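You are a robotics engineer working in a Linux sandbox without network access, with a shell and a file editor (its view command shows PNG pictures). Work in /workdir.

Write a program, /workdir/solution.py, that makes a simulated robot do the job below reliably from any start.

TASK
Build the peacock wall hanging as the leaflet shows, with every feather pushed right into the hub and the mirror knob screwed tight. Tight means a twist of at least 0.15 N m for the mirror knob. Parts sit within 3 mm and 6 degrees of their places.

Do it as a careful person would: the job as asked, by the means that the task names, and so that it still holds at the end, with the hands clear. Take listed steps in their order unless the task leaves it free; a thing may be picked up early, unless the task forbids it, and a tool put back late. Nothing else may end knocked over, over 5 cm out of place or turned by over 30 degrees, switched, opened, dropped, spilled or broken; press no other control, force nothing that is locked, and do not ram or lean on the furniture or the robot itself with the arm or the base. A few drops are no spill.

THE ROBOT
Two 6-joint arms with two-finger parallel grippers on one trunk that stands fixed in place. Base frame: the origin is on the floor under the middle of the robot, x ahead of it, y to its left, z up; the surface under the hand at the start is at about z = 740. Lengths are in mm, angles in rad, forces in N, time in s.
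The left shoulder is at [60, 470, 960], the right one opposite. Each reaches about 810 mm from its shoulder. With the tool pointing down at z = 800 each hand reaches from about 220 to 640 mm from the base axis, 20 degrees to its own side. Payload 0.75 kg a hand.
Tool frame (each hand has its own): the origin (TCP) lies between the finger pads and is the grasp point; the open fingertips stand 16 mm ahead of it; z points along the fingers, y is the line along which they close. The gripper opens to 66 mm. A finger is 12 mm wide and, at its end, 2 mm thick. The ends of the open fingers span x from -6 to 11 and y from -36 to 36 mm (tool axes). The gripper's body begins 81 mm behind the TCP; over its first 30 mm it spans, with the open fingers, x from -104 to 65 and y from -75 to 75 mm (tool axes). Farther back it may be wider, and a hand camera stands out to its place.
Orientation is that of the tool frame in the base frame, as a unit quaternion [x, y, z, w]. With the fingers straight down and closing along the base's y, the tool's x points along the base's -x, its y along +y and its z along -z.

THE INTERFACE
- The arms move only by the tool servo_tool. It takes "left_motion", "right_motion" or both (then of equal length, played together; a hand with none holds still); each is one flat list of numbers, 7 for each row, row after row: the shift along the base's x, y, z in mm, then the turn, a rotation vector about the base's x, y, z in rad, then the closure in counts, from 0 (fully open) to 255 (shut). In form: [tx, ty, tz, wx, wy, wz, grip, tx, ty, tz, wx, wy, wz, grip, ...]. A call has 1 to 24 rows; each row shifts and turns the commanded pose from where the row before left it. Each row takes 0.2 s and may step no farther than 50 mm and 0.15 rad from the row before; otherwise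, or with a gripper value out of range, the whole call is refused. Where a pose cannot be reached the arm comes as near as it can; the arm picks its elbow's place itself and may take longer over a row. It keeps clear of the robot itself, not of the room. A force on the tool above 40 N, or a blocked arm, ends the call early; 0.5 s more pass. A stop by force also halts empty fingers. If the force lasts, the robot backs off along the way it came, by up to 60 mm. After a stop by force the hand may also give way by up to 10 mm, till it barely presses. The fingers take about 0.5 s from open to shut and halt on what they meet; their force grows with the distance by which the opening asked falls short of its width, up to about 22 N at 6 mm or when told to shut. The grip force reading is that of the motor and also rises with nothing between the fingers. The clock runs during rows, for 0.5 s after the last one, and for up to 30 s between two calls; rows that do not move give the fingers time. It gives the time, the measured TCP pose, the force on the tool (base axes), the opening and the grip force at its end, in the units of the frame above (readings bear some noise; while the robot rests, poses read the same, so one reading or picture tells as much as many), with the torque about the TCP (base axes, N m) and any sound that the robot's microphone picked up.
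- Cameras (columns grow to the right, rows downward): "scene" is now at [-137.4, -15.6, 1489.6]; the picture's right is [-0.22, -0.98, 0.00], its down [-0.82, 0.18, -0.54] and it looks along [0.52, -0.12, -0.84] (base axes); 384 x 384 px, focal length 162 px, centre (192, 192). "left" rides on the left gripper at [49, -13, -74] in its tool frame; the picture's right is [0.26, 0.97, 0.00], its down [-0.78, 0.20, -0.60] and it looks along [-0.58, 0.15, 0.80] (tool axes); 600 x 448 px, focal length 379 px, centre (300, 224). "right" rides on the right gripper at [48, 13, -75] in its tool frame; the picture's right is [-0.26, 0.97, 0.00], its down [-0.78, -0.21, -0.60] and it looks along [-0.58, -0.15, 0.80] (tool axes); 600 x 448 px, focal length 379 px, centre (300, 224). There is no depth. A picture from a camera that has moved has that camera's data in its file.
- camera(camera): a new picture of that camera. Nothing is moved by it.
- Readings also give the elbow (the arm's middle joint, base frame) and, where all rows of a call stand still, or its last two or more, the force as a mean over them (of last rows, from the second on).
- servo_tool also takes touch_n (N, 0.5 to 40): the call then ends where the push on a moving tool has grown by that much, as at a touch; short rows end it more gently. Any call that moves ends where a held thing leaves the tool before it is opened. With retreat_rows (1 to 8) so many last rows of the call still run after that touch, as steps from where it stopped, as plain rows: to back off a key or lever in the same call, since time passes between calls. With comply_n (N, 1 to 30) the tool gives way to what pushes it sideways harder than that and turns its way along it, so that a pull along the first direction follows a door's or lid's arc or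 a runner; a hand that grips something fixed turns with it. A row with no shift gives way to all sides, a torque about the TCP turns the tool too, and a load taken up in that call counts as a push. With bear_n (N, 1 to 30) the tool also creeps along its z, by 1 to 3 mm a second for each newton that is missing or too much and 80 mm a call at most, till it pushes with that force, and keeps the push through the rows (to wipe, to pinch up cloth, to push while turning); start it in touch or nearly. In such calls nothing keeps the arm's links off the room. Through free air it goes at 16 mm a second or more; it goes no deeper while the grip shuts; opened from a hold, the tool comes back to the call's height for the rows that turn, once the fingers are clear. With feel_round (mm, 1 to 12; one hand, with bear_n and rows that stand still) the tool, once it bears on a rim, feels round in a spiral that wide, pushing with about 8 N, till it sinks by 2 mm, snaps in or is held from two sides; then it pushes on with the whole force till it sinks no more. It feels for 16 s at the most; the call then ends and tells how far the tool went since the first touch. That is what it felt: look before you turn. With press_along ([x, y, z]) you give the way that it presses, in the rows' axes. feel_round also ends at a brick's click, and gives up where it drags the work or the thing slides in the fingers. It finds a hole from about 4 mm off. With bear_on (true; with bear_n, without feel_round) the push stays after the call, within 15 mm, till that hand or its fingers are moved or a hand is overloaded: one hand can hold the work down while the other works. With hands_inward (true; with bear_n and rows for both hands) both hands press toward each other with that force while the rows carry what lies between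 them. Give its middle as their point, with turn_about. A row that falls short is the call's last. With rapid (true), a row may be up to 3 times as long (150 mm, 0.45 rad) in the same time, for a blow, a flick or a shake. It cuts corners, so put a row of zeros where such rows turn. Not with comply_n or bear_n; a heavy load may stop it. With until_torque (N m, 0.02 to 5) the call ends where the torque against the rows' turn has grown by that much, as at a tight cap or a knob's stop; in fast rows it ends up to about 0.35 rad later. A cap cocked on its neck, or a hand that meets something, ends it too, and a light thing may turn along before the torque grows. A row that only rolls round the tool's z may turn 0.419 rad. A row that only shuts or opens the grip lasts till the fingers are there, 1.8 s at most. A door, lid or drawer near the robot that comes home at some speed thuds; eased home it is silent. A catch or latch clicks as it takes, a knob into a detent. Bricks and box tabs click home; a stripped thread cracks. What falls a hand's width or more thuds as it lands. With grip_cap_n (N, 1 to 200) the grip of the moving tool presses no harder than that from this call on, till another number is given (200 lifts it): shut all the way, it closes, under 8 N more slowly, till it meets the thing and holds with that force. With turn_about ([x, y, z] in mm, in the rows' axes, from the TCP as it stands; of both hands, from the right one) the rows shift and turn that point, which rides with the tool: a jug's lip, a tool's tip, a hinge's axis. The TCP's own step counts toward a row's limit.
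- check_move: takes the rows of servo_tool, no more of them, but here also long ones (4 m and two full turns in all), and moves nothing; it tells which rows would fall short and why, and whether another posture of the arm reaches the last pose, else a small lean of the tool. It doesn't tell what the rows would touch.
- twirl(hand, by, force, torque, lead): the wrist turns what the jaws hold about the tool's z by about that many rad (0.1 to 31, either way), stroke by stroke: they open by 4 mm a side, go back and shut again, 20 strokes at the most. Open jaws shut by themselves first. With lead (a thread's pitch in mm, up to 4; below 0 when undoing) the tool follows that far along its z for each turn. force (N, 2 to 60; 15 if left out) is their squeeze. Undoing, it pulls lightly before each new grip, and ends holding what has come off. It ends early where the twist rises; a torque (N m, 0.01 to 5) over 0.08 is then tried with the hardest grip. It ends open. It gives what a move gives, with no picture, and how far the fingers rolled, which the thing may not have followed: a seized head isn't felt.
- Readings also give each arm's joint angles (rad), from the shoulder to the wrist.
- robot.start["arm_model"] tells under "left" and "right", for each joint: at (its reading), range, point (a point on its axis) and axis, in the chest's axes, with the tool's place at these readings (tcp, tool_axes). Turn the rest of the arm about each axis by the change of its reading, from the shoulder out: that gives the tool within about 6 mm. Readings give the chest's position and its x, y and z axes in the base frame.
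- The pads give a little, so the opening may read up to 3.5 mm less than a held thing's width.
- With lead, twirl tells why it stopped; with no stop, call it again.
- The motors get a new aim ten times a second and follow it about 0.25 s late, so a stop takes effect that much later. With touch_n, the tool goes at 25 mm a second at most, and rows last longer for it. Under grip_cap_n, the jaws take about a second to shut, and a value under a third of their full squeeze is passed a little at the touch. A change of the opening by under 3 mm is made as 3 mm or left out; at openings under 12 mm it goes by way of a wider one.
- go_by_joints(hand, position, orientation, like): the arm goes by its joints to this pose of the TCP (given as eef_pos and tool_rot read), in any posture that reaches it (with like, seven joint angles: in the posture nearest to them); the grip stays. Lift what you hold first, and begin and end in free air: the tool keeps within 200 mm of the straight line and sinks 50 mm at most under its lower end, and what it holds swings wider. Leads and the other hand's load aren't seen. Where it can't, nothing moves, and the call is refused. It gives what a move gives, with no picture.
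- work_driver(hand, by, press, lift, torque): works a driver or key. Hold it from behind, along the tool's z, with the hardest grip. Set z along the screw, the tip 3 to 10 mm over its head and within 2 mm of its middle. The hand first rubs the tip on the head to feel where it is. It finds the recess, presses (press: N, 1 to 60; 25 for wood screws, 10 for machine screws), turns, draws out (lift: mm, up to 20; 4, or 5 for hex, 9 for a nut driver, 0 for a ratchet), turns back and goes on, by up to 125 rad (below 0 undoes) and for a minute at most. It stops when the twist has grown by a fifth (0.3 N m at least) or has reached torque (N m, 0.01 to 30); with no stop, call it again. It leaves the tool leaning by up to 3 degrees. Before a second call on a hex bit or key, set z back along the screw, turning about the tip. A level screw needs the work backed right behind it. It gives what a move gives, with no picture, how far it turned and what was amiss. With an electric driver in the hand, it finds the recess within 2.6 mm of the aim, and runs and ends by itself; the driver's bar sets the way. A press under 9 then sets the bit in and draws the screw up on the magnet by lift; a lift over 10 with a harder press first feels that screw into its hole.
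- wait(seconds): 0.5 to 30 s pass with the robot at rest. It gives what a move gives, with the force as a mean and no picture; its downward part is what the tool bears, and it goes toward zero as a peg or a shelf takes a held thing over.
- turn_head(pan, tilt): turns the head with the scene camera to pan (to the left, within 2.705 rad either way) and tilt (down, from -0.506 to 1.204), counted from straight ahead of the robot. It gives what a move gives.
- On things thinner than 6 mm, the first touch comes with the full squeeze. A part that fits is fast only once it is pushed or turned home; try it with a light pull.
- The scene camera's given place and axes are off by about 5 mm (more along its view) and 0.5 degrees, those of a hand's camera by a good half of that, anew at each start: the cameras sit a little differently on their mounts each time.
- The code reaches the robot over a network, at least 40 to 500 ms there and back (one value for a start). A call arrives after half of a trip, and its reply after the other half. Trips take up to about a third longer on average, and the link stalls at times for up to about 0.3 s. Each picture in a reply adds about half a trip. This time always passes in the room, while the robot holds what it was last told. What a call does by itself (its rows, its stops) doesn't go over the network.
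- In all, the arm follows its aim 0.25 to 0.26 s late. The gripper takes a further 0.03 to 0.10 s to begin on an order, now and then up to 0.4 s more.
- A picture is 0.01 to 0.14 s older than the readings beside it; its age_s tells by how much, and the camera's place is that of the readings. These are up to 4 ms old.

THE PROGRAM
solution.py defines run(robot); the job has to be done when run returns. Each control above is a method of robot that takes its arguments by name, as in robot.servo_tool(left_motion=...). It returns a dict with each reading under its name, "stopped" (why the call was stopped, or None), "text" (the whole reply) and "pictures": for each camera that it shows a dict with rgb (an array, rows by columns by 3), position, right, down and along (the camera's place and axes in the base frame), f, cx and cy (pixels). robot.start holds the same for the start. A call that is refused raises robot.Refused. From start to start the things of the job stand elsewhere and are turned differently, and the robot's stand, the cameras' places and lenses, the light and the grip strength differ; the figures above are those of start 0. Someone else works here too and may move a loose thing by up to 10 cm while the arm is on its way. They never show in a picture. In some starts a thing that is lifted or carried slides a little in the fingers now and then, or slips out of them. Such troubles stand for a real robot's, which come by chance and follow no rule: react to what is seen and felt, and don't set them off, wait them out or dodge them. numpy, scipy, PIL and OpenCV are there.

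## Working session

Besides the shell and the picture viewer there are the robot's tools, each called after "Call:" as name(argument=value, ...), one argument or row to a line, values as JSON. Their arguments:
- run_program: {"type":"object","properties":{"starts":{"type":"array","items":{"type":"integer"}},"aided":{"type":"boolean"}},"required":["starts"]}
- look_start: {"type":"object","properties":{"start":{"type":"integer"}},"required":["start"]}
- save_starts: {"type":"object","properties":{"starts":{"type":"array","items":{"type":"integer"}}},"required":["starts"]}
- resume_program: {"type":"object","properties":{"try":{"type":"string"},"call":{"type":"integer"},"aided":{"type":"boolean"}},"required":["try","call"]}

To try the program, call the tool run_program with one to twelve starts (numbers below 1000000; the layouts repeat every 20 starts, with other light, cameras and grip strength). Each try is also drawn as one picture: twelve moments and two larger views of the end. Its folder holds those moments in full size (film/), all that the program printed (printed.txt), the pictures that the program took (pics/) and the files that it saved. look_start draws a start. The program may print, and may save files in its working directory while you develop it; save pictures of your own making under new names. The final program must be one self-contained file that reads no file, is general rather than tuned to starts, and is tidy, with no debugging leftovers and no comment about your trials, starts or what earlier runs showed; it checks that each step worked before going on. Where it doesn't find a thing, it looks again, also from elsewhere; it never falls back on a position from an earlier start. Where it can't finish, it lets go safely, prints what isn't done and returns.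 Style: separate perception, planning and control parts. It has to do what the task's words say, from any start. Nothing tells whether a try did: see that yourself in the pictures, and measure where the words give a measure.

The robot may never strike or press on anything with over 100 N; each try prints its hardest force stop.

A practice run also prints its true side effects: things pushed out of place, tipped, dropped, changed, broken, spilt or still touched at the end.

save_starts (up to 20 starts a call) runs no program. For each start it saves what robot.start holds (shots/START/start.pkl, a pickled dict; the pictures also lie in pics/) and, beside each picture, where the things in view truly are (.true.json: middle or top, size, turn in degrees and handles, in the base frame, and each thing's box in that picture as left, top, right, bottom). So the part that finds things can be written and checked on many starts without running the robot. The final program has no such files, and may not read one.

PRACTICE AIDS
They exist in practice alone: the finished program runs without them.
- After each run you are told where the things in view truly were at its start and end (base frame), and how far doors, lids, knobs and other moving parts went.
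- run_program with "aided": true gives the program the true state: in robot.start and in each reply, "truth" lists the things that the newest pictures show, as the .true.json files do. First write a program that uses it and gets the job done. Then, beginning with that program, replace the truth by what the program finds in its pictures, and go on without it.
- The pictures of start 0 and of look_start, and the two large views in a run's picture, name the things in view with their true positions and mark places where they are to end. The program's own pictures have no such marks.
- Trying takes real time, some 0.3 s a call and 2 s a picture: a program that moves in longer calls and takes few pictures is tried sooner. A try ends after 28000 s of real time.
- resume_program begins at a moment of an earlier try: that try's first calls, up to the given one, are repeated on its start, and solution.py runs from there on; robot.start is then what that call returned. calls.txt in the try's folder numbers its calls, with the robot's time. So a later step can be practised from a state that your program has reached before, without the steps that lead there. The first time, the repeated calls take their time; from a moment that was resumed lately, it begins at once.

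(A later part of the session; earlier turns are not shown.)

```bash
cd /workdir && cat src/30_perception.py | head -420
```

```text
# ======================================================================================
# Perception
# ======================================================================================

COLOUR_WEIGHTS = np.eye(3) - 0.85 / 3


class Picture:
    """One camera picture. Points are given in the camera's frame."""

    def __init__(self, data):
        self.rgb = np.asarray(data["rgb"], np.float32)
        self.f, self.centre = data["f"], np.array([data["cx"], data["cy"]])
        axes = nearest_rotation(np.array([data["right"], data["down"], data["along"]]).T)
        self.read_pose = pose(data["position"], axes)
        self.blocked = np.zeros(self.rgb.shape[:2], np.uint8)
        self.solids = []

    def project(self, points):
        return self.centre + self.f * points[..., :2] / np.maximum(points[..., 2:], 1.0)

    def block(self, corners):
        """Marks what lies behind a convex thing near the camera."""
        hull = cv2.convexHull(np.round(self.project(corners)).astype(np.int32))
        cv2.fillConvexPoly(self.blocked, hull, 1)
        cv2.polylines(self.blocked, [hull], True, 1, 13)

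    def shows(self, points, solids=()):
        """Which points are in the picture and hidden by nothing that is known."""
        pixels, size = self.project(points), np.array(self.blocked.shape[::-1])
        seen = (points[:, 2] > 15) & np.all((pixels > 4) & (pixels < size - 4), 1)
        seen[seen] = self.blocked[tuple(pixels[seen].astype(int).T[::-1])] == 0
        for prism, frame in [*self.solids, *solids]:
            back = inverse(frame)
            eye, rays = back[:3, 3], points[seen] @ back[:3, :3].T
            levels = np.linspace(prism.bottom, prism.top, 2 + int((prism.top - prism.bottom) / 5))
            shares = (levels[:, None] - eye[2]) / np.where(np.abs(rays[:, 2]) < 1e-6, 1e-6, rays[:, 2])
            before = (1 - shares) * np.linalg.norm(rays, axis=1)
            near = prism.distance(eye + shares[..., None] * rays) < np.minimum(0.1 * before - 0.4, 1.2)
            seen[seen] = ~np.any(near & (shares > 0) & (before > 1), 0)
        return seen

    def seek_edges(self, pixels, normals, contrast, width, reach):
        """Looks along normals for steps or lines of given colours: their offsets and strengths."""
        half, rows = 12, np.arange(len(pixels))
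        offsets = np.arange(-int(2 * reach) - half, int(2 * reach) + half + 1) * 0.5
        profile = 0
        for aside in (-0.8, 0, 0.8):
            at = pixels[:, None] - 0.5 + offsets[:, None] * normals[:, None] + aside * normals[:, None, ::-1] * (-1, 1)
            at = at.astype(np.float32)
            profile = profile + cv2.remap(self.rgb, at[..., 0], at[..., 1], cv2.INTER_LINEAR,
                                          borderMode=cv2.BORDER_REPLICATE) / 3
        taps = np.arange(-half, half + 1) * 0.5
        sigma = np.clip(width / 2, 1.1, 2.2)[:, None]
        bell = np.exp(-0.5 * (taps / sigma) ** 2)
        kernel = np.where(width[:, None] > 0, 1 - (taps / sigma) ** 2, taps) * bell
        kernel -= bell * kernel.sum(1, keepdims=True) / bell.sum(1, keepdims=True)
        kernel /= np.maximum(kernel, 0).sum(1, keepdims=True)
        windows = np.lib.stride_tricks.sliding_window_view
        plain, ratio = (np.einsum("ntck,nk->ntc", windows(values, len(taps), 1), kernel)
                        for values in (profile, np.log(profile + 12)))
        weights = contrast @ COLOUR_WEIGHTS
        power = (weights * contrast).sum(1, keepdims=True)
        strength = np.einsum("ntc,nc->nt", ratio, weights / power)
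        likeness = strength * np.sqrt(power / (((ratio @ COLOUR_WEIGHTS) * ratio).sum(2) + 1e-9))
        offsets = offsets[half:-half]
        merit = np.minimum(strength, 1) * np.clip(likeness, 0, 1) ** 2 * np.exp(-0.6 * (offsets / reach) ** 2)
        merit[:, [0, -1]] = 0
        merit[:, 1:-1] *= (strength[:, 1:-1] >= strength[:, :-2]) & (strength[:, 1:-1] > strength[:, 2:])
        peak = merit.argmax(1)
        merit = merit[rows, peak]
        level = windows(profile, 9, 1)[rows, peak + half - 4].mean(-1) + 12
        slope = np.einsum("ntc,nc->nt", plain, weights / level)
        for _ in range(4):
            peak = np.clip(peak, 1, len(offsets) - 2)
            a, b, c = slope[rows, peak - 1], slope[rows, peak], slope[rows, peak + 1]
            fine = offsets[peak] + 0.5 * np.clip(0.5 * (a - c) / np.minimum(a - 2 * b + c, -1e-9), -1, 1)
            peak = peak + (c > b) - ((a > b) & (c <= b))
        return fine, merit


def visible_edges(picture, shape, frame):
    """The shape's edge samples that should show; of a wall that faces the camera, its foot."""
    edges = shape.edges.copy()
    outward = np.cross(edges["tangent"], UP)
    facing = ((inverse(frame)[:3, 3] - edges["point"]) * outward).sum(1) > 0
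    edges["point"][facing, 2] -= edges["wall"][facing]
    edges = edges[np.isfinite(edges["point"][:, 2])]
    return edges[picture.shows(apply(frame, edges["point"]), [(prism, frame @ at) for prism, at in shape.solids])]


class Fit:
    """Moves a shape from a guessed pose in the camera until its edges lie on the picture's.

    doubt tells how far the guess may be off: shifts along and turns about the shape's axes.
    """
    PIXEL_NOISE = 1.5

    def __init__(self, picture, shape, guess, doubt, reaches=(12, 8, 5, 3, 2.5)):
        self.shape, self.guess, self.prior = shape, guess, np.diag(np.array(doubt, float) ** -2)
        self.twist, self.information = np.zeros(6), np.zeros((6, 6))
        self.expected = self.matched = 0
        for reach in reaches:
            self.refine(picture, reach)
        self.frame = self.twisted(self.twist)
        self.share = self.matched / max(self.expected, 1)

    def convinces(self, share=0.55):
        return self.share > share and self.matched >= 25

    def twisted(self, twist):
        turn, middle = rot(twist[3:]), self.shape.middle
        return self.guess @ pose(twist[:3] + middle - turn @ middle, turn)

    def twist_to(self, frame):
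        change = inverse(self.guess) @ frame
        return np.r_[apply(change, self.shape.middle) - self.shape.middle, rotvec(change)]

    def refine(self, picture, reach):
        frame = self.twisted(self.twist)
        edges = visible_edges(picture, self.shape, frame)
        self.expected, self.matched = len(edges), 0
        if len(edges) < 8:
            return
        points = edges["point"]
        pixels, ahead, aside = (picture.project(apply(frame, points + 0.1 * way))
                                for way in (0, edges["tangent"], np.cross(edges["tangent"], UP)))
        normals = (ahead - pixels)[:, ::-1] * (-1, 1)
        normals /= np.linalg.norm(normals, axis=1, keepdims=True) + 1e-12
        width = np.abs(((aside - pixels) * normals).sum(1)) * 10 * edges["width"]
        offsets, merit = picture.seek_edges(pixels, normals, edges["contrast"], width, reach)
        found = merit > 0.2
        points, normals, targets = points[found], normals[found], (pixels + offsets[:, None] * normals)[found]

        def misses(twist):
            return ((picture.project(apply(self.twisted(twist), points)) - targets) * normals).sum(1)

        miss, slopes = misses(self.twist), derivative(misses, self.twist)
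        for scale in reach * np.array([0.5, 0.35, 0.25, 0.2, 0.17, 0.17]):
            weighted = slopes.T / (1 + (miss / scale) ** 2) / self.PIXEL_NOISE ** 2
            self.information = weighted @ slopes
            self.twist -= np.linalg.solve(self.information + self.prior, weighted @ miss + self.prior @ self.twist)
            miss = misses(self.twist)
        self.matched = int((np.abs(miss) < 1.0).sum())


def tint(rgb):
    """Two channels of colour that do not depend on brightness."""
    logs = np.log(np.asarray(rgb, np.float32) + 12)
    return np.moveaxis(logs @ np.float32([[0.71, 0.41], [-0.71, 0.41], [0, -0.82]]), -1, 0)


@cache
def template(shape, cell):
    """The shape from above, round its middle, and how much each cell counts."""
    radius = int((np.linalg.norm(shape.outline - shape.middle[:2], axis=1).max() + 8) / cell)
    size = 2 * radius + 1
    rgb = np.full((4 * size, 4 * size, 3), COLOURS[shape.ground], np.uint8)
    inside = np.zeros(rgb.shape[:2], np.uint8)
    for colour, outline in shape.patches:
        corners = np.round(((outline - shape.middle)[:, :2] * 4 / cell + 2 * size - 0.5) * 16).astype(np.int32)
        cv2.fillPoly(rgb, [corners], COLOURS[colour], shift=4)
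        cv2.fillPoly(inside, [corners], 1, shift=4)
    weight = np.float32(cv2.distanceTransform(1 - inside, cv2.DIST_L2, 5) < 4 * 7 / cell)
    rgb, weight = (cv2.resize(image, (size, size), interpolation=cv2.INTER_AREA)
                   for image in (cv2.GaussianBlur(rgb, (0, 0), 5 / cell), weight))
    return np.dstack([weight, *(weight * tint(rgb)), weight * (tint(rgb) ** 2).sum(0)])


class TopView:
    """A square piece of a picture, redrawn as if seen from above at one height."""

    def __init__(self, picture, camera, centre, half_size, cell):
        self.cell, self.corner = cell, np.array(centre[:2]) - half_size
        ticks = np.arange(int(2 * half_size / cell)) * cell
        grid = np.stack(np.meshgrid(ticks + self.corner[0], ticks + self.corner[1]), -1)
        points = apply(inverse(camera), np.c_[grid.reshape(-1, 2), np.full(len(ticks) ** 2, centre[2])])
        valid = np.float32(picture.shows(points).reshape(grid.shape[:2]))
        at = np.float32(picture.project(points) - 0.5).reshape(grid.shape)
        blur = 0.4 * cell * picture.f / abs(camera[2, 3] - centre[2])
        colours = tint(cv2.remap(cv2.GaussianBlur(picture.rgb, (0, 0), blur), at[..., 0], at[..., 1], cv2.INTER_LINEAR))
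        self.layers = np.array([valid, *(valid * colours), valid * (colours ** 2).sum(0)])

    def search(self, shape, count, step=8 * DEG):
        """The best places of a shape as (score, x, y, yaw) of its middle; the score is at most 1."""
        stack = template(shape, self.cell)
        size, radius = len(self.layers[0]), len(stack) // 2
        padded = (fft.next_fast_len(size + radius, True),) * 2
        seen = fft.rfft2(self.layers, padded)
        yaws = np.arange(0, step if shape.round else 2 * np.pi, step)
        scores = []
        for yaw in yaws:
            turn = cv2.getRotationMatrix2D((radius, radius), 180 - yaw / DEG, 1)
            wanted = fft.rfft2(np.moveaxis(cv2.warpAffine(stack, turn, stack.shape[:2]), -1, 0), padded)
            products = [*(seen[:3] * wanted[0]), *(seen[0] * wanted[1:3]), seen[3] * wanted[0] + seen[0] * wanted[3],
                        seen[1] * wanted[1] + seen[2] * wanted[2]]
            sums = fft.irfft2(np.array(products), padded)[:, radius:radius + size, radius:radius + size]
            area = np.maximum(sums[0], 1)
            a, b, square, cross = sums[1:3] / area, sums[3:5] / area, sums[5] / area, sums[6] / area
            spread = square - (a * a + b * b).sum(0) + 0.3 * ((a - b) ** 2).sum(0) + 0.005
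            scores.append(2 * (cross - (a * b).sum(0)) / spread * (area / stack[..., 0].sum()) ** 0.4)
        best, turn, places = np.max(scores, 0), np.argmax(scores, 0), []
        for _ in range(count):
            row, column = np.unravel_index(best.argmax(), best.shape)
            x, y = self.corner + np.array([column, row]) * self.cell
            places.append((float(best[row, column]), x, y, yaws[turn[row, column]]))
            cv2.circle(best, (int(column), int(row)), int(max(18, 0.4 * np.ptp(shape.outline, axis=0).min()) / self.cell), -1, -1)
        return places


class TableMap:
    """Where the scene camera sees the table's bare wood, which it learns from round the board."""

    def __init__(self, view, board_middle):
        self.view, colours = view, view.layers[1:3]
        columns, rows = ((ellipse(board_middle, 185, count=90) - view.corner) / view.cell).astype(int).T
        ring = colours[:, rows, columns]
        wood = np.median(ring[:, ring[1] > 0.8 * np.median(ring[1])], 1)
        self.wood = np.float32(np.clip(1.5 - np.linalg.norm(colours - wood[:, None, None], axis=0) / 0.12, 0, 1))
        ticks = np.arange(len(self.wood)) * view.cell
        self.x, self.y = np.meshgrid(ticks + view.corner[0], ticks + view.corner[1])

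    def find_box(self, back, half, allowed):
        """The best place of a box that hides the wood from -back to back along x, or from 0 on, as (score, place)."""
        ticks = np.arange(-50, 51) * self.view.cell
        grid, best = np.stack(np.meshgrid(ticks, ticks), -1), (-1.0, None)
        for yaw in np.arange(-40, 41, 2) * DEG:
            x, y = np.moveaxis(grid @ rot_z(yaw)[:2, :2], -1, 0)
            outside = np.maximum(np.abs(x) - back if back else -x, np.abs(y) - half)
            kernel = outside * np.exp(-0.5 * (outside / 10) ** 2) * (back > 0 or x < 40)
            kernel = np.where(kernel > 0, kernel / kernel[kernel > 0].sum(), -kernel / kernel[kernel < 0].sum())
            scores = cv2.filter2D(self.wood, -1, np.float32(kernel)) * allowed
            peak = np.unravel_index(scores.argmax(), scores.shape)
            if scores[peak] > best[0]:
                best = scores[peak], flat(self.x[peak], self.y[peak], TABLE_Z, yaw)
        return best

    def front(self):
        """The x from which on the table is sure to be there."""
        share = np.where(np.abs(self.y) < 500, self.wood, 0).sum(0) * self.view.cell / 1000
        return self.x[0, np.argmax(share > 0.3)]


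class Belief:
    """Named groups of uncertain numbers with one common covariance."""

    def __init__(self):
        self.mean, self.cover, self.slots = np.zeros(0), np.zeros((0, 0)), {}

    def __getitem__(self, key):
        return self.mean[self.slots[key]]

    def reset(self, key, mean, doubt):
        if key not in self.slots:
            self.slots[key] = np.arange(len(mean)) + len(self.mean)
            self.mean, self.cover = np.pad(self.mean, (0, len(mean))), np.pad(self.cover, (0, len(mean)))
        slots = self.slots[key]
        self.mean[slots], self.cover[slots], self.cover[:, slots] = mean, 0, 0
        self.loosen(key, doubt)

    def loosen(self, key, doubt):
        self.cover[self.slots[key], self.slots[key]] += np.square(doubt)

    def update(self, keys, predict, fit, gate=np.inf):
        """Takes in a fit, whose pose predict tells from these groups, unless it surprises too much."""
        slots = np.concatenate([self.slots[key] for key in keys])
        cover = self.cover[np.ix_(slots, slots)]
        prior, change = np.linalg.inv(cover), np.zeros(len(slots))

        def miss(by):
            return fit.twist_to(predict(self.mean[slots] + by)) - fit.twist

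        for _ in range(4):
            slopes = derivative(miss, change)
            after = np.linalg.inv(prior + slopes.T @ fit.information @ slopes)
            change -= after @ (prior @ change + slopes.T @ (fit.information @ miss(change) - fit.prior @ fit.twist))
        if change @ prior @ change > gate:
            return False
        gain = self.cover[:, slots] @ prior
        self.mean = self.mean + gain @ change
        self.cover -= gain @ (cover - after) @ gain.T
        return True


class Thing:
    """Something that lies flat; the belief holds its x, y, z and yaw."""

    def __init__(self, belief, shape):
        self.belief, self.shape = belief, shape

    def put(self, place, doubt=(30, 30, 4, 0.3)):
        self.belief.reset(self, [*place[:3, 3], yaw_of(place)], doubt)
        return self

    def stirred(self, shift=3.0, turn=0.04):
        self.belief.loosen(self, (shift, shift, 0.05, turn))

    @property
    def place(self):
        return flat(*self.belief[self])

    @property
    def middle(self):
        return apply(self.place, self.shape.middle)

    def solids(self, place):
        return [(prism, place @ at) for prism, at in self.shape.solids]

    def covers(self, point):
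        return self.shape.solids[0][0].distance(apply(inverse(self.place), point)) < 0


class Vision:
    """Finds things with the hand cameras, and on the way learns how far the joints' readings are off."""
    JOINT_DOUBT = np.array([0.018, 0.012, 0.015, 0.05, 0.045, 0.045])
    JITTER = (0.2, 0.2, 0.2, 0.0012, 0.0012, 0.0012)

    def __init__(self, robot, arms):
        self.robot, self.arms, self.belief = robot, arms, Belief()
        self.mounts, self.last_joints = {}, {arm: arm.joints for arm in arms}
        for arm in arms:
            self.belief.reset(arm, np.zeros(6), self.JOINT_DOUBT)

    def shoot(self, arm):
        picture = Picture(self.robot.camera(camera=arm.side)["pictures"][arm.side])
        picture.arm, picture.joints = arm, arm.joints
        if arm not in self.mounts:
            self.mounts[arm] = self.measure_mount(picture)
        tool = inverse(self.mounts[arm])
        for side in (1, -1):
            picture.block(apply(tool, finger_corners(arm.opening, side)))
        self.belief.loosen(arm, 0.001 * np.sqrt(np.abs(arm.joints - self.last_joints[arm]).max()) * np.ones(6))
        self.belief.reset("jitter", np.zeros(6), self.JITTER)
        self.last_joints[arm] = arm.joints
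        return picture

    @staticmethod
    def measure_mount(picture):
        """Where the camera sits on its hand, from how it sees the open fingers."""
        given = inverse(picture.read_pose) @ picture.arm.linkage.forward(picture.joints)
        fit = Fit(picture, fingertip_shape(picture.arm.opening), given, (9, 9, 9, 0.008, 0.008, 0.008),
                  reaches=(36, 28, 20, 12, 8, 5, 3, 2.5))
        return inverse(fit.frame if fit.share > 0.6 else given)

    def camera(self, picture, errors=None):
        errors = np.r_[self.belief[picture.arm], self.belief["jitter"]] if errors is None else errors
        tool = stepped(picture.arm.linkage.forward(picture.joints + errors[:6]), errors[6:12])
        return tool @ self.mounts[picture.arm]

    def fit_lying(self, picture, shape, place, spread):
        """Fits a shape that lies flat within about spread of a place."""
        slots, slopes = self.belief.slots[picture.arm], picture.arm.linkage.jacobian(picture.joints)[3:5]
        tilt = np.sqrt(np.trace(slopes @ self.belief.cover[np.ix_(slots, slots)] @ slopes.T)) + 0.005
        guess = inverse(self.camera(picture)) @ place
        reach = np.clip(spread * picture.f / max(apply(guess, shape.middle)[2], 50), 5, 24)
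        return Fit(picture, shape, guess, (spread, spread, 5, tilt, tilt, 0.1), np.geomspace(reach, 2.5, 5))

    def find(self, picture, shapes, centre, half_size):
        """Fits of shapes in a square round a point at the height of their tops."""
        camera, large = self.camera(picture), shapes[0].name == "board"
        view = TopView(picture, camera, np.add(centre, UP * 10 * large), half_size, 3.0 if large else 2.0)
        fits = []
        for shape in shapes:
            for score, x, y, yaw in view.search(shape, 3 if large else 6, (5 if large else 8) * DEG):
                if score > 0.25:
                    place = flat(x, y, centre[2], yaw) @ pose(-shape.middle)
                    fits.append(self.fit_lying(picture, shape, place, 9 if large else 5))
                    fits[-1].score = score
        return fits

    def learn(self, picture, thing, fit, calibrate=True):
        """Takes in where a thing was seen; if that is far from where it lay, it has been moved."""
        def predict(values):
            return inverse(self.camera(picture, values[4:] if calibrate else None)) @ flat(*values[:4])

        keys = (thing, picture.arm, "jitter") if calibrate else (thing,)
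        if not self.belief.update(keys, predict, fit, gate=22):
            seen = self.camera(picture) @ fit.frame
            thing.put(flat(*seen[:2, 3], thing.place[2, 3], yaw_of(seen)))
            self.belief.update(keys, predict, fit)
        for arm in self.arms:
            arm.offsets = self.belief[arm]

    def follow(self, picture, thing, roam=0):
        """Finds a thing where it is believed to be, or else up to roam from there."""
        fit = self.fit_lying(picture, thing.shape, thing.place, 4)
        if not fit.convinces(0.7):
            fits = [fit, self.fit_lying(picture, thing.shape, thing.place, 10)]
            if roam:
                fits += self.find(picture, [thing.shape], thing.middle, roam + 60)
            fit = max(fits, key=lambda fit: fit.share * fit.matched)
        log("    follow", thing.shape.name, fit.matched, fit.expected)  # DBG
        if fit.convinces():
            self.learn(picture, thing, fit)
        return fit.convinces()

    def in_hand(self, picture, shape, held):
        """The fit of a held part, whose pose in the tool frame was the one given."""
        guess = inverse(self.mounts[picture.arm]) @ held
        fits = []
        for shift in (0, -5, 5):
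            fits.append(Fit(picture, shape, shifted(guess, guess[:3, :3] @ held[0, :3] * shift),
                            (3, 3, 3, 0.06, 0.06, 0.08), reaches=(20, 14, 9, 5, 3, 2.5)))
        return max(fits, key=lambda fit: fit.matched)


class Bench:
    """What is known of the things on the table."""

    def __init__(self, vision):
        self.vision, self.loose, self.filled, self.last_seen = vision, [], [], {}
        self.board, self.trays, self.fixtures, self.front = None, [], [], None

    def thing(self, name, place, doubt=(30, 30, 2, 0.3)):
        return Thing(self.vision.belief, SHAPES[name]).put(place, doubt)

    def survey(self, picture):
        """Finds the board, the trays, the leaflet and the table's edge in a picture of the scene camera."""
        view = TopView(picture, picture.read_pose, (480, 0, TABLE_Z + 8), 680, 5.0)
        score, x, y, yaw = view.search(SHAPES["board"], 1, 5 * DEG)[0]
```

```bash
cd /workdir && sed -n 420,520p src/30_perception.py; cat src/40_planning.py
```

```text
        score, x, y, yaw = view.search(SHAPES["board"], 1, 5 * DEG)[0]
        table = TableMap(view, (x, y))
        trays = [table.find_box(*TRAY_HALF, (side * (table.y - y) > 150) & (table.x < 650)) for side in (1, -1)]
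        leaflet = table.find_box(0, LEAFLET_HALF_WIDTH, (table.x > x + 60) & (table.x < 850) & (np.abs(table.y) < 300))
        log("survey", score, x, y, yaw / DEG, [(s, desc(t)) for s, t in trays + [leaflet]], table.front())  # DBG
        if min(score, leaflet[0], *(tray[0] for tray in trays)) < 0.5:
            return False
        self.board = self.thing("board", flat(x, y, TABLE_Z + BOARD_THICKNESS, yaw) @ pose(-SHAPES["board"].middle))
        self.trays = [self.thing("tray", place) for _, place in trays]
        self.fixtures = [self.thing("leaflet", leaflet[1]), self.thing("stand", np.eye(4))]
        self.front = min(table.front() + 40, *(apply(tray.place, tray.shape.rim)[:, 0].min() for tray in self.trays))
        return True

    def solids(self, without=()):
        """Every known solid with its pose."""
        things = [self.board, *self.trays, *self.fixtures, *self.loose]
        return [solid for thing in things if thing and thing not in without for solid in thing.solids(thing.place)]

    def ground(self, point):
        """The height of the surface that a part lies on at a point."""
        if self.board.covers(point):
            return TABLE_Z + BOARD_THICKNESS
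        return TABLE_Z + TRAY_FLOOR * any(tray.covers(point) for tray in self.trays)

    def mark(self, seat, filled):
        self.filled = [other for other in self.filled if other is not seat] + [seat] * filled
        self.board.shape = SHAPES["board"]
        for other in self.filled:
            self.board.shape = self.board.shape.joined(other.shape, other.place)

    def parts(self, shape):
        return [part for part in self.loose if part.shape is shape]

    def in_view(self, picture, thing):
        """How many of a thing's edge samples a picture should show."""
        return len(visible_edges(picture, thing.shape, inverse(self.vision.camera(picture)) @ thing.place))

    def observe(self, picture, centre, half_size):
        """Brings the loose parts in a square round a point up to date, and the trays."""
        vision = self.vision
        for tray in self.trays:
            self.refine_tray(picture, tray)
        wanted = list({seat.shape: None for seat in SEATS if seat not in self.filled})
        fits = vision.find(picture, wanted, (*centre[:2], TABLE_Z + TRAY_FLOOR + PART_THICKNESS), half_size)
        camera, seen = vision.camera(picture), []
        taken = [(seat.shape, inverse(camera) @ self.board.place @ seat.place) for seat in self.filled]
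        for fit in sorted(fits, key=lambda fit: -fit.score - fit.share):
            place = camera @ fit.frame
            log("      fit", fit.shape.name, round(fit.score, 2), fit.matched, fit.expected, desc(place))  # DBG
            if (fit.score + fit.share > 1.1 and fit.convinces(0.5)
                    and not any(fixture.covers(apply(place, fit.shape.middle)) for fixture in self.fixtures)
                    and not any(same_spot(picture, fit.shape, fit.frame, *other) for other in taken)):
                taken.append((fit.shape, fit.frame))
                seen.append(self.record(picture, fit, place))
        for part in self.loose:
            if (part not in seen and np.abs(part.middle - centre)[:2].max() < half_size
                    and self.in_view(picture, part) > 0.5 * len(part.shape.edges) and not vision.follow(picture, part)):
                self.forget(part)
        log("    observe", [(p.shape.name, p.middle.round().tolist(), round(yaw_of(p.place) / DEG)) for p in seen])  # DBG

    def forget(self, part):
        self.loose = [other for other in self.loose if other is not part]
        self.last_seen[part.shape] = part.middle

    def record(self, picture, fit, place):
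        middle = apply(place, fit.shape.middle)
        known = [part for part in self.parts(fit.shape) if norm((part.middle - middle)[:2]) < 18]
        part = known[0] if known else self.thing(fit.shape.name, place)
        part.put(flat(*place[:2, 3], self.ground(middle), yaw_of(place)), (10, 10, 1.5, 0.2))
        self.vision.learn(picture, part, fit)
        self.loose = [other for other in self.loose if norm((other.middle - middle)[:2]) >= 18] + [part]
        return part

    def refine_tray(self, picture, tray):
        if self.in_view(picture, tray) > 25:
            fits = [self.vision.fit_lying(picture, tray.shape, tray.place, spread) for spread in (5, 20)]
            fit = max(fits, key=lambda fit: fit.matched)
            if fit.convinces(0.5):
                tray.stirred()
                self.vision.learn(picture, tray, fit, calibrate=False)
            log("    tray", fit.matched, fit.expected, desc(tray.place))  # DBG

    def hide_behind_board(self, picture):
        picture.solids = self.board.solids(inverse(self.vision.camera(picture)) @ self.board.place)

    def check(self, picture, seat):
        """The pose of the part at a seat in the board's frame, or None if it does not show there."""
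        self.hide_behind_board(picture)
        fits = [self.vision.fit_lying(picture, seat.shape, self.board.place @ seat.before(back), 4) for back in (0, 7, 14)]
        fit, picture.solids = max(fits, key=lambda fit: fit.matched), []
        log("    check", seat.shape.name, fit.matched, fit.expected)  # DBG
        return inverse(self.board.place) @ self.vision.camera(picture) @ fit.frame if fit.convinces(0.45) else None


def same_spot(picture, shape, frame, other_shape, other_frame):
    """Whether two fitted shapes explain the same spot of a picture."""
    a, b = apply(frame, shape.middle), apply(other_frame, other_shape.middle)
    return norm(picture.project(a) - picture.project(b)) * a[2] / picture.f < 22
# ======================================================================================
# Planning
# ======================================================================================

CARRY_Z = 828.0
LOOK_HEIGHT = 85.0
RELAY_COST = 4.0
DRAG_COST = 2.0
DRAG_LEG = 60.0


class Grasp:
    """A way to hold a thing: frame is the tool's pose in the thing's frame.

    A final grasp leaves the hand camera a good view of the part's way into its seat.
    """

    def __init__(self, spot, width, yaw, cost=0.0, final=True, turn=0, pitch=0, roll=0, height=2.3):
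        self.width, self.final = width, final and abs(pitch) <= 20 and not roll
        self.cost = cost + abs(turn) / 20 + (pitch / 15) ** 2 + abs(roll) / 6
        height += 3 * np.cos(pitch * DEG) + 4.85 * abs(np.sin(pitch * DEG)) + (width / 2 + 4) * abs(np.sin(roll * DEG))
        hand = pose(rotation=rot_y(pitch * DEG) @ rot_x(np.pi + roll * DEG)) @ pose(3 * UP - FINGERTIP)
        self.frame = flat(*spot, height, (yaw + turn) * DEG) @ hand
        self.squared = flat(*spot, height, yaw * DEG) @ hand


PITCHES = (0, -10, 10, -20, 20, -30, 30)


def feather_grasps(head, head_width, stem):
    grasps = [Grasp((head, 0), head_width, yaw, final=not yaw, turn=turn, pitch=pitch, roll=roll)
              for yaw, turn, pitch, roll in product((0, 180), (0, -10, 10), PITCHES, (0, -6, 6))]
    return grasps + [Grasp((x, 0), 7, yaw, 1.5, False, pitch=pitch, roll=roll)
                     for x, yaw, pitch, roll in product(stem, (0, 180), (*PITCHES, -42, 42), (0, -12, 12, -24, 24))]


def slab_grasps(spots):
    """Each spot is a point, the direction across which it is gripped, the width there and a cost."""
    return [Grasp(spot, width, across + flip, cost, pitch=pitch, roll=roll)
            for (spot, across, width, cost), flip, pitch, roll in product(spots, (90, -90), PITCHES, (0, -5, 5))]


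def wing_grasps(side):
    return slab_grasps([((26 * side, -15), 37 * side, 40, 0), ((27.5 * side, -15), 55 * side, 42, 0.3),
                        ((28 * side, -14), 72 * side, 44, 0.6)])


GRASPS = {name: sorted(grasps, key=lambda grasp: grasp.cost) for name, grasps in {
    "short feather": feather_grasps(52, 24, [20]),
    "long feather": feather_grasps(90.5, 30.4, [52, 25]),
    "right wing": wing_grasps(1),
    "left wing": wing_grasps(-1),
    "body": slab_grasps([((0, -13), 0, 40, 0), ((1.2, 25), 0, 16, 1.0)]),
    "knob": [Grasp(heading(yaw * DEG)[:2] * 1.3, 27, yaw, final=not pitch, pitch=pitch, height=4)
             for yaw, pitch in product(range(0, 360, 30), PITCHES)],
    "board": [Grasp(pin, 6, yaw, cost, pitch=pitch, height=height)
              for (pin, height, cost), yaw, pitch in product(
                  [(DOWEL, 18, 0), (STUD, 27, 0.5), (STUD, 36.5, 2)], range(0, 360, 10), PITCHES)]}.items()}


class Move:
    """Taking a thing with an arm, to set it into a seat, or else to bring it to a place."""

    def __init__(self, cost, arm, thing, grasp, opening, seat=None, place=None):
        self.cost, self.arm, self.thing, self.grasp, self.opening = cost, arm, thing, grasp, opening
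        self.seat, self.place = seat, place

    @property
    def tool(self):
        return self.thing.place @ self.grasp.frame


def cheapest(options):
    return min(options, key=lambda option: option.cost, default=None)


def clearance(points, solids, above=1.5):
    """The least level distance of points from the solids that they do not pass over."""
    least = Prism.BORDER
    for prism, frame in solids:
        low = points[points[:, 2] < frame[2, 3] + prism.top + above]
        if len(low):
            least = min(least, prism.distance(apply(inverse(frame), low)).min())
    return least


def effort(arm, tool, margin=0.06):
    """0 for a pose that an arm takes with ease, more near its stretch, and infinite beyond."""
    joints = arm.linkage.solve(tool)
    if joints is None:
        return np.inf
    joints = joints - arm.offsets
    if not arm.linkage.allows(joints, margin) or joints[2] < 0.33 + 2 * margin or joints[4] < 0.3 or abs(joints[3]) > 1.5:
        return np.inf
    return max(0.0, 0.7 - joints[2]) * 2


def drawn_in(arm, tool, radius=np.inf):
    """The pose, moved toward the shoulder until it is within reach and within a radius."""
    bearing, distance = arm.linkage.polar(tool[:3, 3] - tool[:3, 2] * arm.linkage.hand)
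    for by in np.arange(max(0.0, distance - radius), 400, 5):
        nearer = shifted(tool, -heading(bearing) * by)
        if effort(arm, nearer, 0.0) < np.inf:
            return nearer
    return None


class Planner:
    """Chooses grasps, the board's place, spots to put parts down, viewpoints and routes."""

    def __init__(self, bench, arms):
        self.bench, self.arms = bench, arms

    def obstacles(self, place, without=()):
        """The solids that rise above the ground on which something lies at a place."""
        return [(prism, frame) for prism, frame in self.bench.solids(without)
                if frame[2, 3] + prism.top > place[2, 3] + 3]

    @staticmethod
    def best_opening(tool, width, solids):
        """The opening that leaves the fingers the most room, and that room."""
        openings = [min(66, round(width) + more) for more in (18, 12, 8, 5)]
        rooms = []
        for opening in openings:
            rooms.append(clearance(apply(tool, hand_points(opening)), solids))
            if rooms[-1] > 5:
                break
        return openings[np.argmax(rooms)], max(rooms)

    def picks(self, thing, grasps):
        """The ways in which a thing can be taken as it lies."""
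        place, solids = thing.place, self.obstacles(thing.place)
        moves = []
        for grasp, arm in product(grasps, self.arms):
            tool = place @ grasp.frame
            cost = grasp.cost + effort(arm, tool)
            if cost < np.inf and effort(arm, raised(tool, 40), 0.03) < np.inf:
                opening, room = self.best_opening(tool, grasp.width, solids)
                if room > 0.8:
                    moves.append(Move(cost + (max(0.0, 5 - room) / 2) ** 2, arm, thing, grasp, opening))
        return moves

    @staticmethod
    def seat_effort(arm, frame, seat, board, margin=0.06):
        """How hard it is to bring a part home that is held with the tool at frame."""
        places = [seat.place, seat.before(seat.gates[0] + 12, 8), seat.before(seat.gates[0] + 12, 45 * seat.slides)]
        tools = [board @ place @ frame for place in places]
        if seat.shape.round:
            tools = [downward(tool[:3, 3], arm.linkage.polar(tool[:3, 3])[0]) for tool in tools]
        return max(effort(arm, tool, margin) for tool in tools)

    def mounting_cost(self, arm, grasp, seat, board):
        if not grasp.final:
            return np.inf
        cost = max(self.seat_effort(arm, frame, seat, board) for frame in (grasp.frame, grasp.squared))
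        leaning_in = max(0.0, grasp.frame[0, 2]) * seat.slides
        return cost + 4 * leaning_in

    def fits_at_seat(self, grasp, seat):
        solids = self.bench.board.solids(np.eye(4))[1:]
        return clearance(apply(seat.place @ grasp.frame, hand_points(round(grasp.width) + 6)), solids) > 1.5

    def direct_moves(self, part, seats):
        """For each seat, the best way to take a part straight there, or None."""
        board = self.bench.board.place
        picks = self.picks(part, [grasp for grasp in GRASPS[part.shape.name] if grasp.final])
        best = []
        for seat in seats:
            moves = [Move(pick.cost + self.mounting_cost(pick.arm, pick.grasp, seat, board),
                          pick.arm, part, pick.grasp, pick.opening, seat) for pick in picks if seat.shape is part.shape]
            best.append(next((move for move in sorted(moves, key=lambda move: move.cost)
                              if move.cost < np.inf and self.fits_at_seat(move.grasp, seat)), None))
        return best

    def free_places(self, part, near):
        """Places on the table, in a tray or on the board with room for a part, the nearest ones first."""
        bench, shape, solids = self.bench, part.shape, self.bench.solids([part])
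        spots = np.array(list(product(np.arange(bench.front + 30, 620, 30), np.arange(-540, 541, 30), [0])))
        for spot in sorted(spots, key=lambda spot: norm((spot - near)[:2])):
            level = bench.ground(spot)
            higher = [(prism, frame) for prism, frame in solids if frame[2, 3] + prism.top > level + 3]
            if clearance(spot[None] + UP * level, higher) > 20:
                for yaw in np.arange(0, 360, 360 if shape.round else 30) * DEG:
                    place = flat(*spot[:2], level, yaw) @ pose(-shape.middle * (1, 1, 0))
                    rim = apply(place, shape.rim)
                    if (rim[:, 0].min() > bench.front and clearance(rim, higher) > 12
                            and all(abs(bench.ground(point) - level) < 1 for point in rim[::3])):
                        yield place

    def room_to_let_go(self, arm, part, grasp, place):
        tool, points = place @ grasp.frame, hand_points(round(grasp.width) + 12)
        return (effort(arm, tool) < np.inf and effort(arm, raised(tool, 40), 0.03) < np.inf
                and clearance(apply(tool, points), self.obstacles(place, [part])) > 6)

    def relay_move(self, part, seats):
        """The best way to put a part down where either arm can take it for one of the seats."""
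        board, moves = self.bench.board.place, []
        finals = [(grasp.cost + self.mounting_cost(arm, grasp, seat, board), arm, grasp)
                  for arm, grasp, seat in product(self.arms, GRASPS[part.shape.name], seats)
                  if grasp.final and seat.shape is part.shape and self.fits_at_seat(grasp, seat)]
        finals = sorted((final for final in finals if final[0] < np.inf), key=lambda final: final[0])[:12]
        picks = sorted(self.picks(part, GRASPS[part.shape.name]), key=lambda pick: pick.cost)[:25]
        if not finals or not picks:
            return None
        takers = {picks[0].arm, finals[0][1]}
        near = part.middle if len(takers) == 1 else np.array([self.bench.front, 0, 0])
        for place in self.free_places(part, near):
            then = next((cost + effort(arm, place @ grasp.frame) for cost, arm, grasp in finals
                         if self.room_to_let_go(arm, part, grasp, place)), None)
            first = then is not None and next(
                (pick for pick in picks if self.room_to_let_go(pick.arm, part, pick.grasp, place)), None)
            if first:
                cost = RELAY_COST + first.cost + then + effort(first.arm, place @ first.grasp.frame)
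                moves.append(Move(cost, first.arm, part, first.grasp, first.opening, place=place))
                if len(moves) > 40 or cost < RELAY_COST + picks[0].cost + finals[0][0] + 0.3:
                    break
        return cheapest(moves)

    def next_move(self, parts, seats):
        """Pairs parts with seats and returns the first move; a part that lies on the board goes first."""
        bench = self.bench
        for part, seat in product(parts, seats):
            if part.shape is seat.shape and seat.has_taken(inverse(bench.board.place) @ part.place):
                return self.direct_moves(part, [seat])[0]
        table = [self.direct_moves(part, seats) for part in parts]
        costs = np.array([[min(move.cost if move else np.inf, 2 * RELAY_COST) + 100 * (part.shape is not seat.shape)
                           for move, seat in zip(moves, seats)] for moves, part in zip(table, parts)])
        pairs = sorted(zip(*linear_sum_assignment(costs)),
                       key=lambda pair: (not bench.board.covers(parts[pair[0]].middle), costs[pair]))
        for row, column in pairs:
            moves = [table[row][column]]
            if costs[row, column] > RELAY_COST + 1:
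                moves.append(self.relay_move(parts[row], [seats[column]]))
            if any(moves):
                return cheapest(filter(None, moves))
        return None

    def board_cost(self, board, seats, supplier):
        """How hard it is to fill the seats with the board at a place."""
        total = 0.0
        for seat in seats:
            best = 3 * RELAY_COST
            for grasp, arm in product(GRASPS[seat.shape.name], self.arms):
                cost = grasp.cost + RELAY_COST * (arm is not supplier)
                if cost < best:
                    best = min(best, cost + self.mounting_cost(arm, grasp, seat, board))
            total += best
        return total

    def board_move(self, seats, supplier):
        """The next leg on which to draw the board toward a better place, or None if it may stay."""
        bench, board = self.bench, self.bench.board
        solids = [solid for thing in (*bench.trays, *bench.fixtures, *bench.loose) for solid in thing.solids(thing.place)
                  if thing not in bench.loose or not board.covers(thing.middle)]
        rim = apply(raised(board.place, -BOARD_THICKNESS), board.shape.rim)
        room, front = clearance(rim, solids), min(bench.front - 50, rim[:, 0].min())

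        def is_free(shift):
            return (rim[:, 0].min() + shift[0] >= front and clearance(rim + shift, solids) > 16
                    and all(clearance(rim + shift * share, solids) > min(room - 1, 10) for share in (0.25, 0.5, 0.75)))

        limit = self.board_cost(board.place, seats, supplier) - DRAG_COST
        shifts = [np.array(shift) for shift in product(np.arange(-280, 41, 20), np.arange(-240, 241, 20), [0.0])]
        costs = [(self.board_cost(shifted(board.place, shift), seats, supplier) + norm(shift) / 200, shift)
                 for shift in shifts if limit > 0 and norm(shift) > 15 and is_free(shift)]
        log("  board cost", limit + DRAG_COST, sorted(((round(c, 1), s[:2].tolist()) for c, s in costs))[:2])  # DBG
        for cost, shift in sorted(costs, key=lambda option: option[0])[:10]:
            move = cost < limit and self.drag_move(shift / np.ceil(norm(shift) / DRAG_LEG))
            if move:
                return move
        return None

    def drag_move(self, shift):
        """A pin is drawn along the line on which the fingers close, or it would slide out of them."""
        board = self.bench.board
        grasps = [grasp for grasp in GRASPS["board"]
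                  if abs(board.place[:3, :3] @ grasp.frame[:3, 1] @ shift) > 0.99 * norm(shift)]
        moves = self.picks(board, grasps)
        for move in moves:
            move.cost += effort(move.arm, shifted(move.tool, shift))
            move.place = shifted(board.place, shift)
        return cheapest(move for move in moves if move.cost < np.inf)

    @staticmethod
    def parking(arm):
        return downward(arm.linkage.shoulder + (220, 0, 0), 0)

    def viewpoint(self, arm, point, height, turn=0.0):
        """A pose from which the hand camera sees a point on the table, or None."""
        bearing, solids = arm.linkage.polar(point)[0], self.bench.solids()
        for ahead, swing in product((0.45, 0.8, 1.2), (0, 0.4, -0.4, 0.9, -0.9, 1.5, -1.5, 2.2, -2.2)):
            yaw = bearing + turn + swing
            tool = downward(np.r_[point[:2], TABLE_Z + height] - heading(yaw) * ahead * height, yaw)
            if (effort(arm, tool) < 0.3 and arm.linkage.polar(tool[:3, 3])[1] > 220
                    and clearance(apply(tool, hand_points(66)), solids, 20) > 22):
                return tool
        return None

    def route(self, arm, goal, load=None):
        """Joint angles that lead to a pose, by way of a lifted or drawn-in arm if need be."""
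        points = hand_points(66) if load is None else np.r_[hand_points(66), load]
        solids, best = self.bench.solids(), (-np.inf, None)
        for height, radius in ((0, np.inf), (CARRY_Z, 500), (870, np.inf), (870, 460), (900, 380)):
            ends = [raised(end, max(0.0, height - end[2, 3])) for end in (arm.tool, goal)]
            stops = [drawn_in(arm, end, limit) for end, limit in zip(ends[:1] * 2 + ends[1:] * 2, (np.inf, radius, radius, np.inf))]
            if any(stop is None for stop in stops):
                continue
            path = [arm.joints, *(arm.joints_for(stop) for stop in (*stops, goal))]
            path = [b for a, b in zip(path, path[1:]) if np.abs(b - a).max() > 0.002]
            legs = [np.linspace(a, b, 3 + int(np.abs((b - a) * (25, 25, 25, 8, 8, 6)).max()))[1:]
                    for a, b in zip([arm.joints, *path], path)]
            tools = [arm.linkage.forward(joints + arm.offsets) for leg in legs for joints in leg]
            room = clearance(np.vstack([apply(tool, points) for tool in tools]), solids, 6) if tools else np.inf
            if room > best[0]:
                best = room, path
            if room > 15:
                break
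        log("    route", height, radius, round(best[0]))  # DBG
        return best[1]
```

```bash
cd /workdir && cat src/50_control.py
```

```text
# ======================================================================================
# Control
# ======================================================================================

class Setback(Exception):
    """A step has not worked out; the job then looks again and plans anew."""


class Arm:
    """One arm. Its soft joints sag and stick, so every aim leads the wanted angles by that much."""
    STIFFNESS = np.array([80.0, 100.0, 120.0, 30.0, 30.0, 17.0]) * 1000

    def __init__(self, robot, side):
        self.robot, self.side, self.linkage = robot, side, Linkage(robot.start, side)
        self.offsets = np.zeros(6)
        self.closure = 0
        self.note(robot.start)
        self.way, self.trim = np.zeros(6), np.zeros(6)
        self.aim, self.command, self.adrift = self.joints, self.linkage.forward(self.joints), True

    def note(self, reply):
        self.reply = reply
        self.opening = reply[self.side + "_gripper_width"]
        read = pose(reply[self.side + "_eef_pos"], Rotation.from_quat(reply[self.side + "_tool_rot"]).as_matrix())
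        self.joints, solved = joints_of(reply[self.side + "_joint angles"]), self.linkage.solve(read)
        if solved is not None and np.abs(solved - self.joints).max() < 0.02:
            self.joints = (self.joints + solved) / 2

    @property
    def tool(self):
        """Where the tool truly is."""
        return self.linkage.forward(self.joints + self.offsets)

    def joints_for(self, tool):
        joints = self.linkage.solve(tool)
        if joints is None or not self.linkage.allows(joints - self.offsets):
            raise Setback("a pose is out of reach")
        return joints - self.offsets

    def lead(self, joints, way):
        """How far an aim has to lie beyond the joints for them to go on moving that way."""
        reach = norm((self.linkage.chain(joints)[1][3] - self.linkage.shoulder)[:2]) / 100
        sag = np.array([0, 2.8 - 4.9 * reach, -4.4 - 1.15 * reach, 0, 0, 0])
        play = np.array([4.0, 1.4 + 2.5 * reach, 7.5, 2.7, 2.0, 4.0])
        return (sag + way * play) / 1000

    def strain(self, joints, force):
        """How far an aim has to lie beyond the joints for the tool to bear with a force."""
        return 0 if force is None else self.linkage.jacobian(joints + self.offsets)[:3].T @ force / self.STIFFNESS

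    def anchor(self):
        """Makes sure of where the robot is aiming, after something else than rows has moved it."""
        aim = self.joints + self.lead(self.joints, 0)
        tool = self.linkage.forward(aim)
        self.note(self.robot.go_by_joints(hand=self.side, position=tool[:3, 3].tolist(),
                                          orientation=Rotation.from_matrix(tool[:3, :3]).as_quat().tolist(),
                                          like=np.insert(aim, 2, 0).tolist()))
        self.aim, self.command, self.way, self.adrift = aim, tool, np.zeros(6), False

    def rows_to(self, aim):
        """The rows from the present aim to a new one, in the steps that the robot resolves."""
        for count in range(1, 200):
            tools = [self.linkage.forward(joints) for joints in np.linspace(self.aim, aim, count + 1)]
            steps = [step_between(a, b) for a, b in zip(tools, tools[1:])]
            if all(norm(step[:3]) < 48 and norm(step[3:]) < 0.145 for step in steps) and (
                    np.abs(aim - self.aim).max() < 0.3 * count):
                break
        self.aim, rows = aim, []
        for tool in tools[1:]:
            step = step_between(self.command, tool)
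            step = np.r_[step[:3].round(1), step[3:].round(4)]
            self.command = stepped(self.command, step)
            rows.append([*step, self.closure])
        return rows

    def send(self, aims, **options):
        rows = [row for aim in aims for row in self.rows_to(aim)]
        for first in range(0, len(rows), 24):
            motion = np.ravel(rows[first:first + 24]).tolist()
            self.note(self.robot.servo_tool(**{self.side + "_motion": motion}, **options))
            if self.reply["stopped"] or "out of reach" in self.reply["text"]:
                log("STOP", self.reply["text"])  # DBG
                self.aim, self.command, self.adrift = self.joints, self.linkage.forward(self.joints), True
                raise Setback(self.reply["stopped"] or "the arm fell short")

    def follow(self, path, force=None, learn=False):
        """Runs through joint angles; with a force, the tool bears that way while it does."""
        aims, last = [], self.joints
        for joints in path:
            self.way = np.where(np.abs(joints - last) > 0.0004, np.sign(joints - last), self.way)
            aims.append(joints + self.lead(joints, self.way) + self.trim + self.strain(joints, force))
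            last = joints
        self.send(aims + aims[-1:])
        if learn:
            self.trim += 0.25 * np.clip(path[-1] - self.joints, -0.006, 0.006)

    def glide(self, *tools, speed=10.0, **options):
        """Straight moves of the tool from pose to pose, by speed mm a row."""
        path = []
        for start, end in zip((self.tool, *tools), tools):
            step = step_between(start, end)
            count = int(np.ceil(max(norm(step[:3]), 200 * norm(step[3:]), 0.1) / speed))
            path += [self.joints_for(stepped(start, step * (i + 1) / count)) for i in range(count)]
        if np.abs(np.diff([self.joints, *path], axis=0)).max() > 0.5:
            raise Setback("the wrist would have to swing round")
        self.follow(path, **options)

    def rest(self):
        """Takes all strain off the joints."""
        self.way = np.zeros(6)
        self.send([self.joints + self.lead(self.joints, 0) + self.trim])

    def set_opening(self, opening):
        """The fingers go to this opening during the next move."""
        self.closure = round(255 * (1 - min(opening, 66) / 66))

    def grip(self, opening):
        self.set_opening(opening)
        self.send([self.aim] * 4)


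class Hand:
    """What one arm does with things. load is the part that it holds, at the pose held in the tool frame."""
    TIP_DIP = 0.045
    STROKE = 2.6

    def __init__(self, arm, bench, planner):
        self.arm, self.bench, self.planner, self.vision = arm, bench, planner, bench.vision
        self.load = self.held = self.grasp = None
        self.engaged = self.parked = False

    def rise(self, height=CARRY_Z):
        """Straight up, and inward where the arm is too short for that."""
        arm, tool = self.arm, self.arm.tool
        if tool[2, 3] < height - 5:
            stops = [drawn_in(arm, raised(tool, by)) for by in np.linspace(0, height - tool[2, 3], 4)[1:]]
            arm.glide(*[stop for stop in stops if stop is not None], speed=12)
        if arm.adrift:
            arm.anchor()

    def travel(self, tool):
        self.rise()
        self.parked = False
        load = None if self.load is None else apply(self.held, self.load.shape.rim)
        path = self.planner.route(self.arm, tool, load)
        if path is None:
            raise Setback("there is no way to a pose")
        if path:
            before = [self.arm.joints, *path][-2]
            run_in = (path[-1] - before) * min(0.5, 0.06 / np.abs(path[-1] - before).max())
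            self.arm.follow([*path[:-1], path[-1] - run_in, path[-1]])

    def park(self):
        if not self.parked:
            self.travel(self.planner.parking(self.arm))
            self.parked = True

    def look_at(self, point, height, turn=0.0):
        """A picture of a point on the table, or None if this hand cannot get one."""
        tool = self.planner.viewpoint(self.arm, point, height, turn)
        if tool is None:
            return None
        self.arm.set_opening(66)
        self.travel(tool)
        return self.vision.shoot(self.arm)

    def hover(self, tool):
        """Goes to where the camera has a good look before the tool comes down to a pose."""
        above = drawn_in(self.arm, raised(tool, max(LOOK_HEIGHT, CARRY_Z - tool[2, 3])))
        if above is None:
            raise Setback("a pose is out of reach")
        self.travel(above)

    def take(self, move):
        """Comes down from above a thing and shuts the fingers on it."""
        arm, thing, before = self.arm, move.thing, move.tool
        arm.glide(drawn_in(arm, shifted(raised(before, 40), before[:3, 0] * (8, 8, 0))), learn=True)
        thing.stirred(1.5, 0.02)
        if not self.vision.follow(self.vision.shoot(arm), thing) or norm((move.tool - before)[:3, 3]) > 7:
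            raise Setback(f"the {thing.shape.name} is not where it was")
        arm.set_opening(move.opening)
        arm.glide(raised(move.tool, 16), speed=6, learn=True)
        arm.glide(move.tool, speed=3)
        log("  down", st(step_between(move.tool, arm.tool)), move.opening)  # DBG
        if arm.tool[2, 3] > move.tool[2, 3] + 3:
            thing.stirred()
            raise Setback(f"the fingers did not get round the {thing.shape.name}")
        self.grasp, self.held = move.grasp, inverse(arm.tool) @ thing.place
        arm.grip(0)
        thing.stirred()
        log("  grip", arm.opening, move.grasp.width)  # DBG
        if abs(arm.opening + 1 - move.grasp.width) > 4:
            raise Setback(f"the fingers missed the {thing.shape.name}")
        if thing is not self.bench.board:
            self.load = thing
            self.bench.forget(thing)

    def let_go(self, by=10):
        arm = self.arm
        arm.rest()
        arm.grip(arm.opening + by)
        self.load, self.engaged = None, False
        self.rise(max(CARRY_Z, arm.tool[2, 3] + 40))

    def holds(self):
        return self.load is not None and self.arm.opening > 0.5 * self.grasp.width

    def sight_load(self):
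        """Takes a picture and measures how the part sits in the fingers."""
        if not self.holds():
            raise Setback(f"the {self.load.shape.name} has slipped out")
        picture, shape = self.vision.shoot(self.arm), self.load.shape
        self.bench.hide_behind_board(picture)
        fit = self.vision.in_hand(picture, shape, self.held)
        log("    in hand", fit.matched, fit.expected, st(step_between(self.held, self.vision.mounts[self.arm] @ fit.frame)), self.arm.opening)  # DBG
        if fit.convinces(0.35):
            self.held = self.vision.mounts[self.arm] @ fit.frame
        elif self.grasp.final:
            raise Setback(f"the {shape.name} does not show in the fingers")
        picture.solids = self.load.solids(inverse(self.vision.mounts[self.arm]) @ self.held)
        return picture

    def sight(self, seat, touched=False):
        """Measures the part and the board, and returns the part's pose in the board's frame."""
        board = self.bench.board
        board.stirred(*((3.0, 0.04) if touched else (0.7, 0.006)))
        before = board.place  # DBG
        if not self.vision.follow(self.sight_load(), board, roam=120):
            raise Setback("the board does not show")
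        place = inverse(board.place) @ self.arm.tool @ self.held
        log("  sight", desc(inverse(seat.place) @ place), "board moved", st(step_between(before, board.place)), *sounds(self.arm))  # DBG
        return place

    def tool_for(self, place):
        """The tool's pose that puts the part at a place in the board's frame."""
        place = self.bench.board.place @ place
        if not self.load.shape.round:
            return place @ inverse(self.held)
        tool = downward(place[:3, 3], self.arm.linkage.polar(place[:3, 3])[0] + self.STROKE)
        return tool @ pose(-self.held[:3, 3])

    def enter(self, seat, gate):
        """Brings the part past the slot's mouth or a pin's top."""
        arm, distance = self.arm, seat.gates[gate]
        if seat.slides:
            ready = seat.before(distance + 12, 8, self.TIP_DIP)
            way = [seat.before(distance + 5, -1, self.TIP_DIP), seat.before(distance - 9, -1, self.TIP_DIP)]
        else:
            ready, way = seat.before(distance + 5.5), [seat.before(distance - 5)]
        for attempt in range(8):
            if attempt and seat.slides:
                arm.glide(self.tool_for(way[0]), speed=4)
            arm.glide(self.tool_for(ready), speed=5, learn=not attempt and not gate)
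            self.engaged = gate > 0
            self.sight(seat, touched=attempt > 0)
            self.engaged = True
            arm.glide(*map(self.tool_for, way), speed=2)
            if seat.has_taken(self.sight(seat, touched=True), gate):
                return
            log("RETRY enter", seat.shape.name)  # DBG
        self.engaged = gate > 0
        raise Setback(f"the {seat.shape.name} does not go in")

    def press_home(self, seat):
        arm = self.arm
        inward = -(self.bench.board.place @ seat.place)[:3, :3] @ seat.entry
        if seat.slides:
            arm.glide(self.tool_for(seat.before(4, 0, 0.01)), speed=2)
        for force in (2, 3, 4.5, 6):
            arm.glide(self.tool_for(seat.before(-1)), speed=1.5, force=inward * force)
            if seat.miss(self.sight(seat, touched=True))[0] < 1.0:
                return
            log("RETRY press", seat.shape.name)  # DBG

    def mount(self, seat):
        """Sets the part in the fingers into its seat and lets go of it."""
        place = inverse(self.bench.board.place) @ self.arm.tool @ self.held
        self.engaged = seat.has_taken(place)
        if self.engaged:
            place = self.sight(seat, touched=True)
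        else:
            self.rise(self.arm.tool[2, 3] + 60)
            self.sight_load()
            above = drawn_in(self.arm, self.tool_for(seat.before(seat.gates[0] + 12, 0)))
            self.travel(drawn_in(self.arm, raised(above, max(12, CARRY_Z + 5 - above[2, 3]))))
            place = self.sight(seat)
            if self.planner.seat_effort(self.arm, inverse(self.held), seat, self.bench.board.place, 0.01) == np.inf:
                raise Setback("the seat is out of reach with this grasp")
        for gate in range(len(seat.gates)):
            if not seat.has_taken(place, gate):
                self.enter(seat, gate)
        if seat.shape.round:
            self.screw(seat)
        else:
            self.press_home(seat)
        self.let_go()

    def screw(self, seat):
        pass

    def put_down(self, place):
        arm, part = self.arm, self.load
        self.rise(arm.tool[2, 3] + 60)
        self.sight_load()
        tool = place @ self.grasp.frame
        self.hover(tool)
        self.sight_load()
        levelled = place @ inverse(self.held)
        if not part.shape.round and effort(arm, levelled, 0.02) < np.inf:
            tool = levelled
        lowest = apply(tool @ self.held, part.shape.rim)[:, 2].min()
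        tool = raised(tool, place[2, 3] + 0.5 - lowest)
        arm.glide(raised(tool, 14), learn=True)
        arm.glide(tool, speed=3)
        lying = arm.tool @ self.held
        self.let_go()
        self.bench.loose.append(part.put(flat(*lying[:2, 3], place[2, 3], yaw_of(lying)), (4, 4, 1.5, 0.1)))

    def drag(self, place):
        """Draws the board, held by a pin, along the table."""
        board = self.bench.board
        shift = (place - board.place)[:3, 3] * (1, 1, 0)
        start = self.arm.tool
        try:
            self.arm.glide(shifted(start, shift), speed=4)
        finally:
            board.put(shifted(board.place, (self.arm.tool - start)[:3, 3] * (1, 1, 0)), (10, 10, 0.5, 0.2))
        self.let_go(14)

    def recover(self):
        """After a setback, leaves the hand empty and clear of everything."""
        arm = self.arm
        if self.load is not None:
            self.bench.last_seen[self.load.shape] = arm.tool[:3, 3]
        if self.holds() and not self.engaged:
            self.rise()
            for place in self.planner.free_places(self.load, arm.tool[:3, 3]):
                if self.planner.room_to_let_go(arm, self.load, self.grasp, place):
                    self.grasp = copy(self.grasp)
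                    self.grasp.final = False
                    return self.put_down(place)
        self.let_go(10 if arm.closure == 255 else 0)
```

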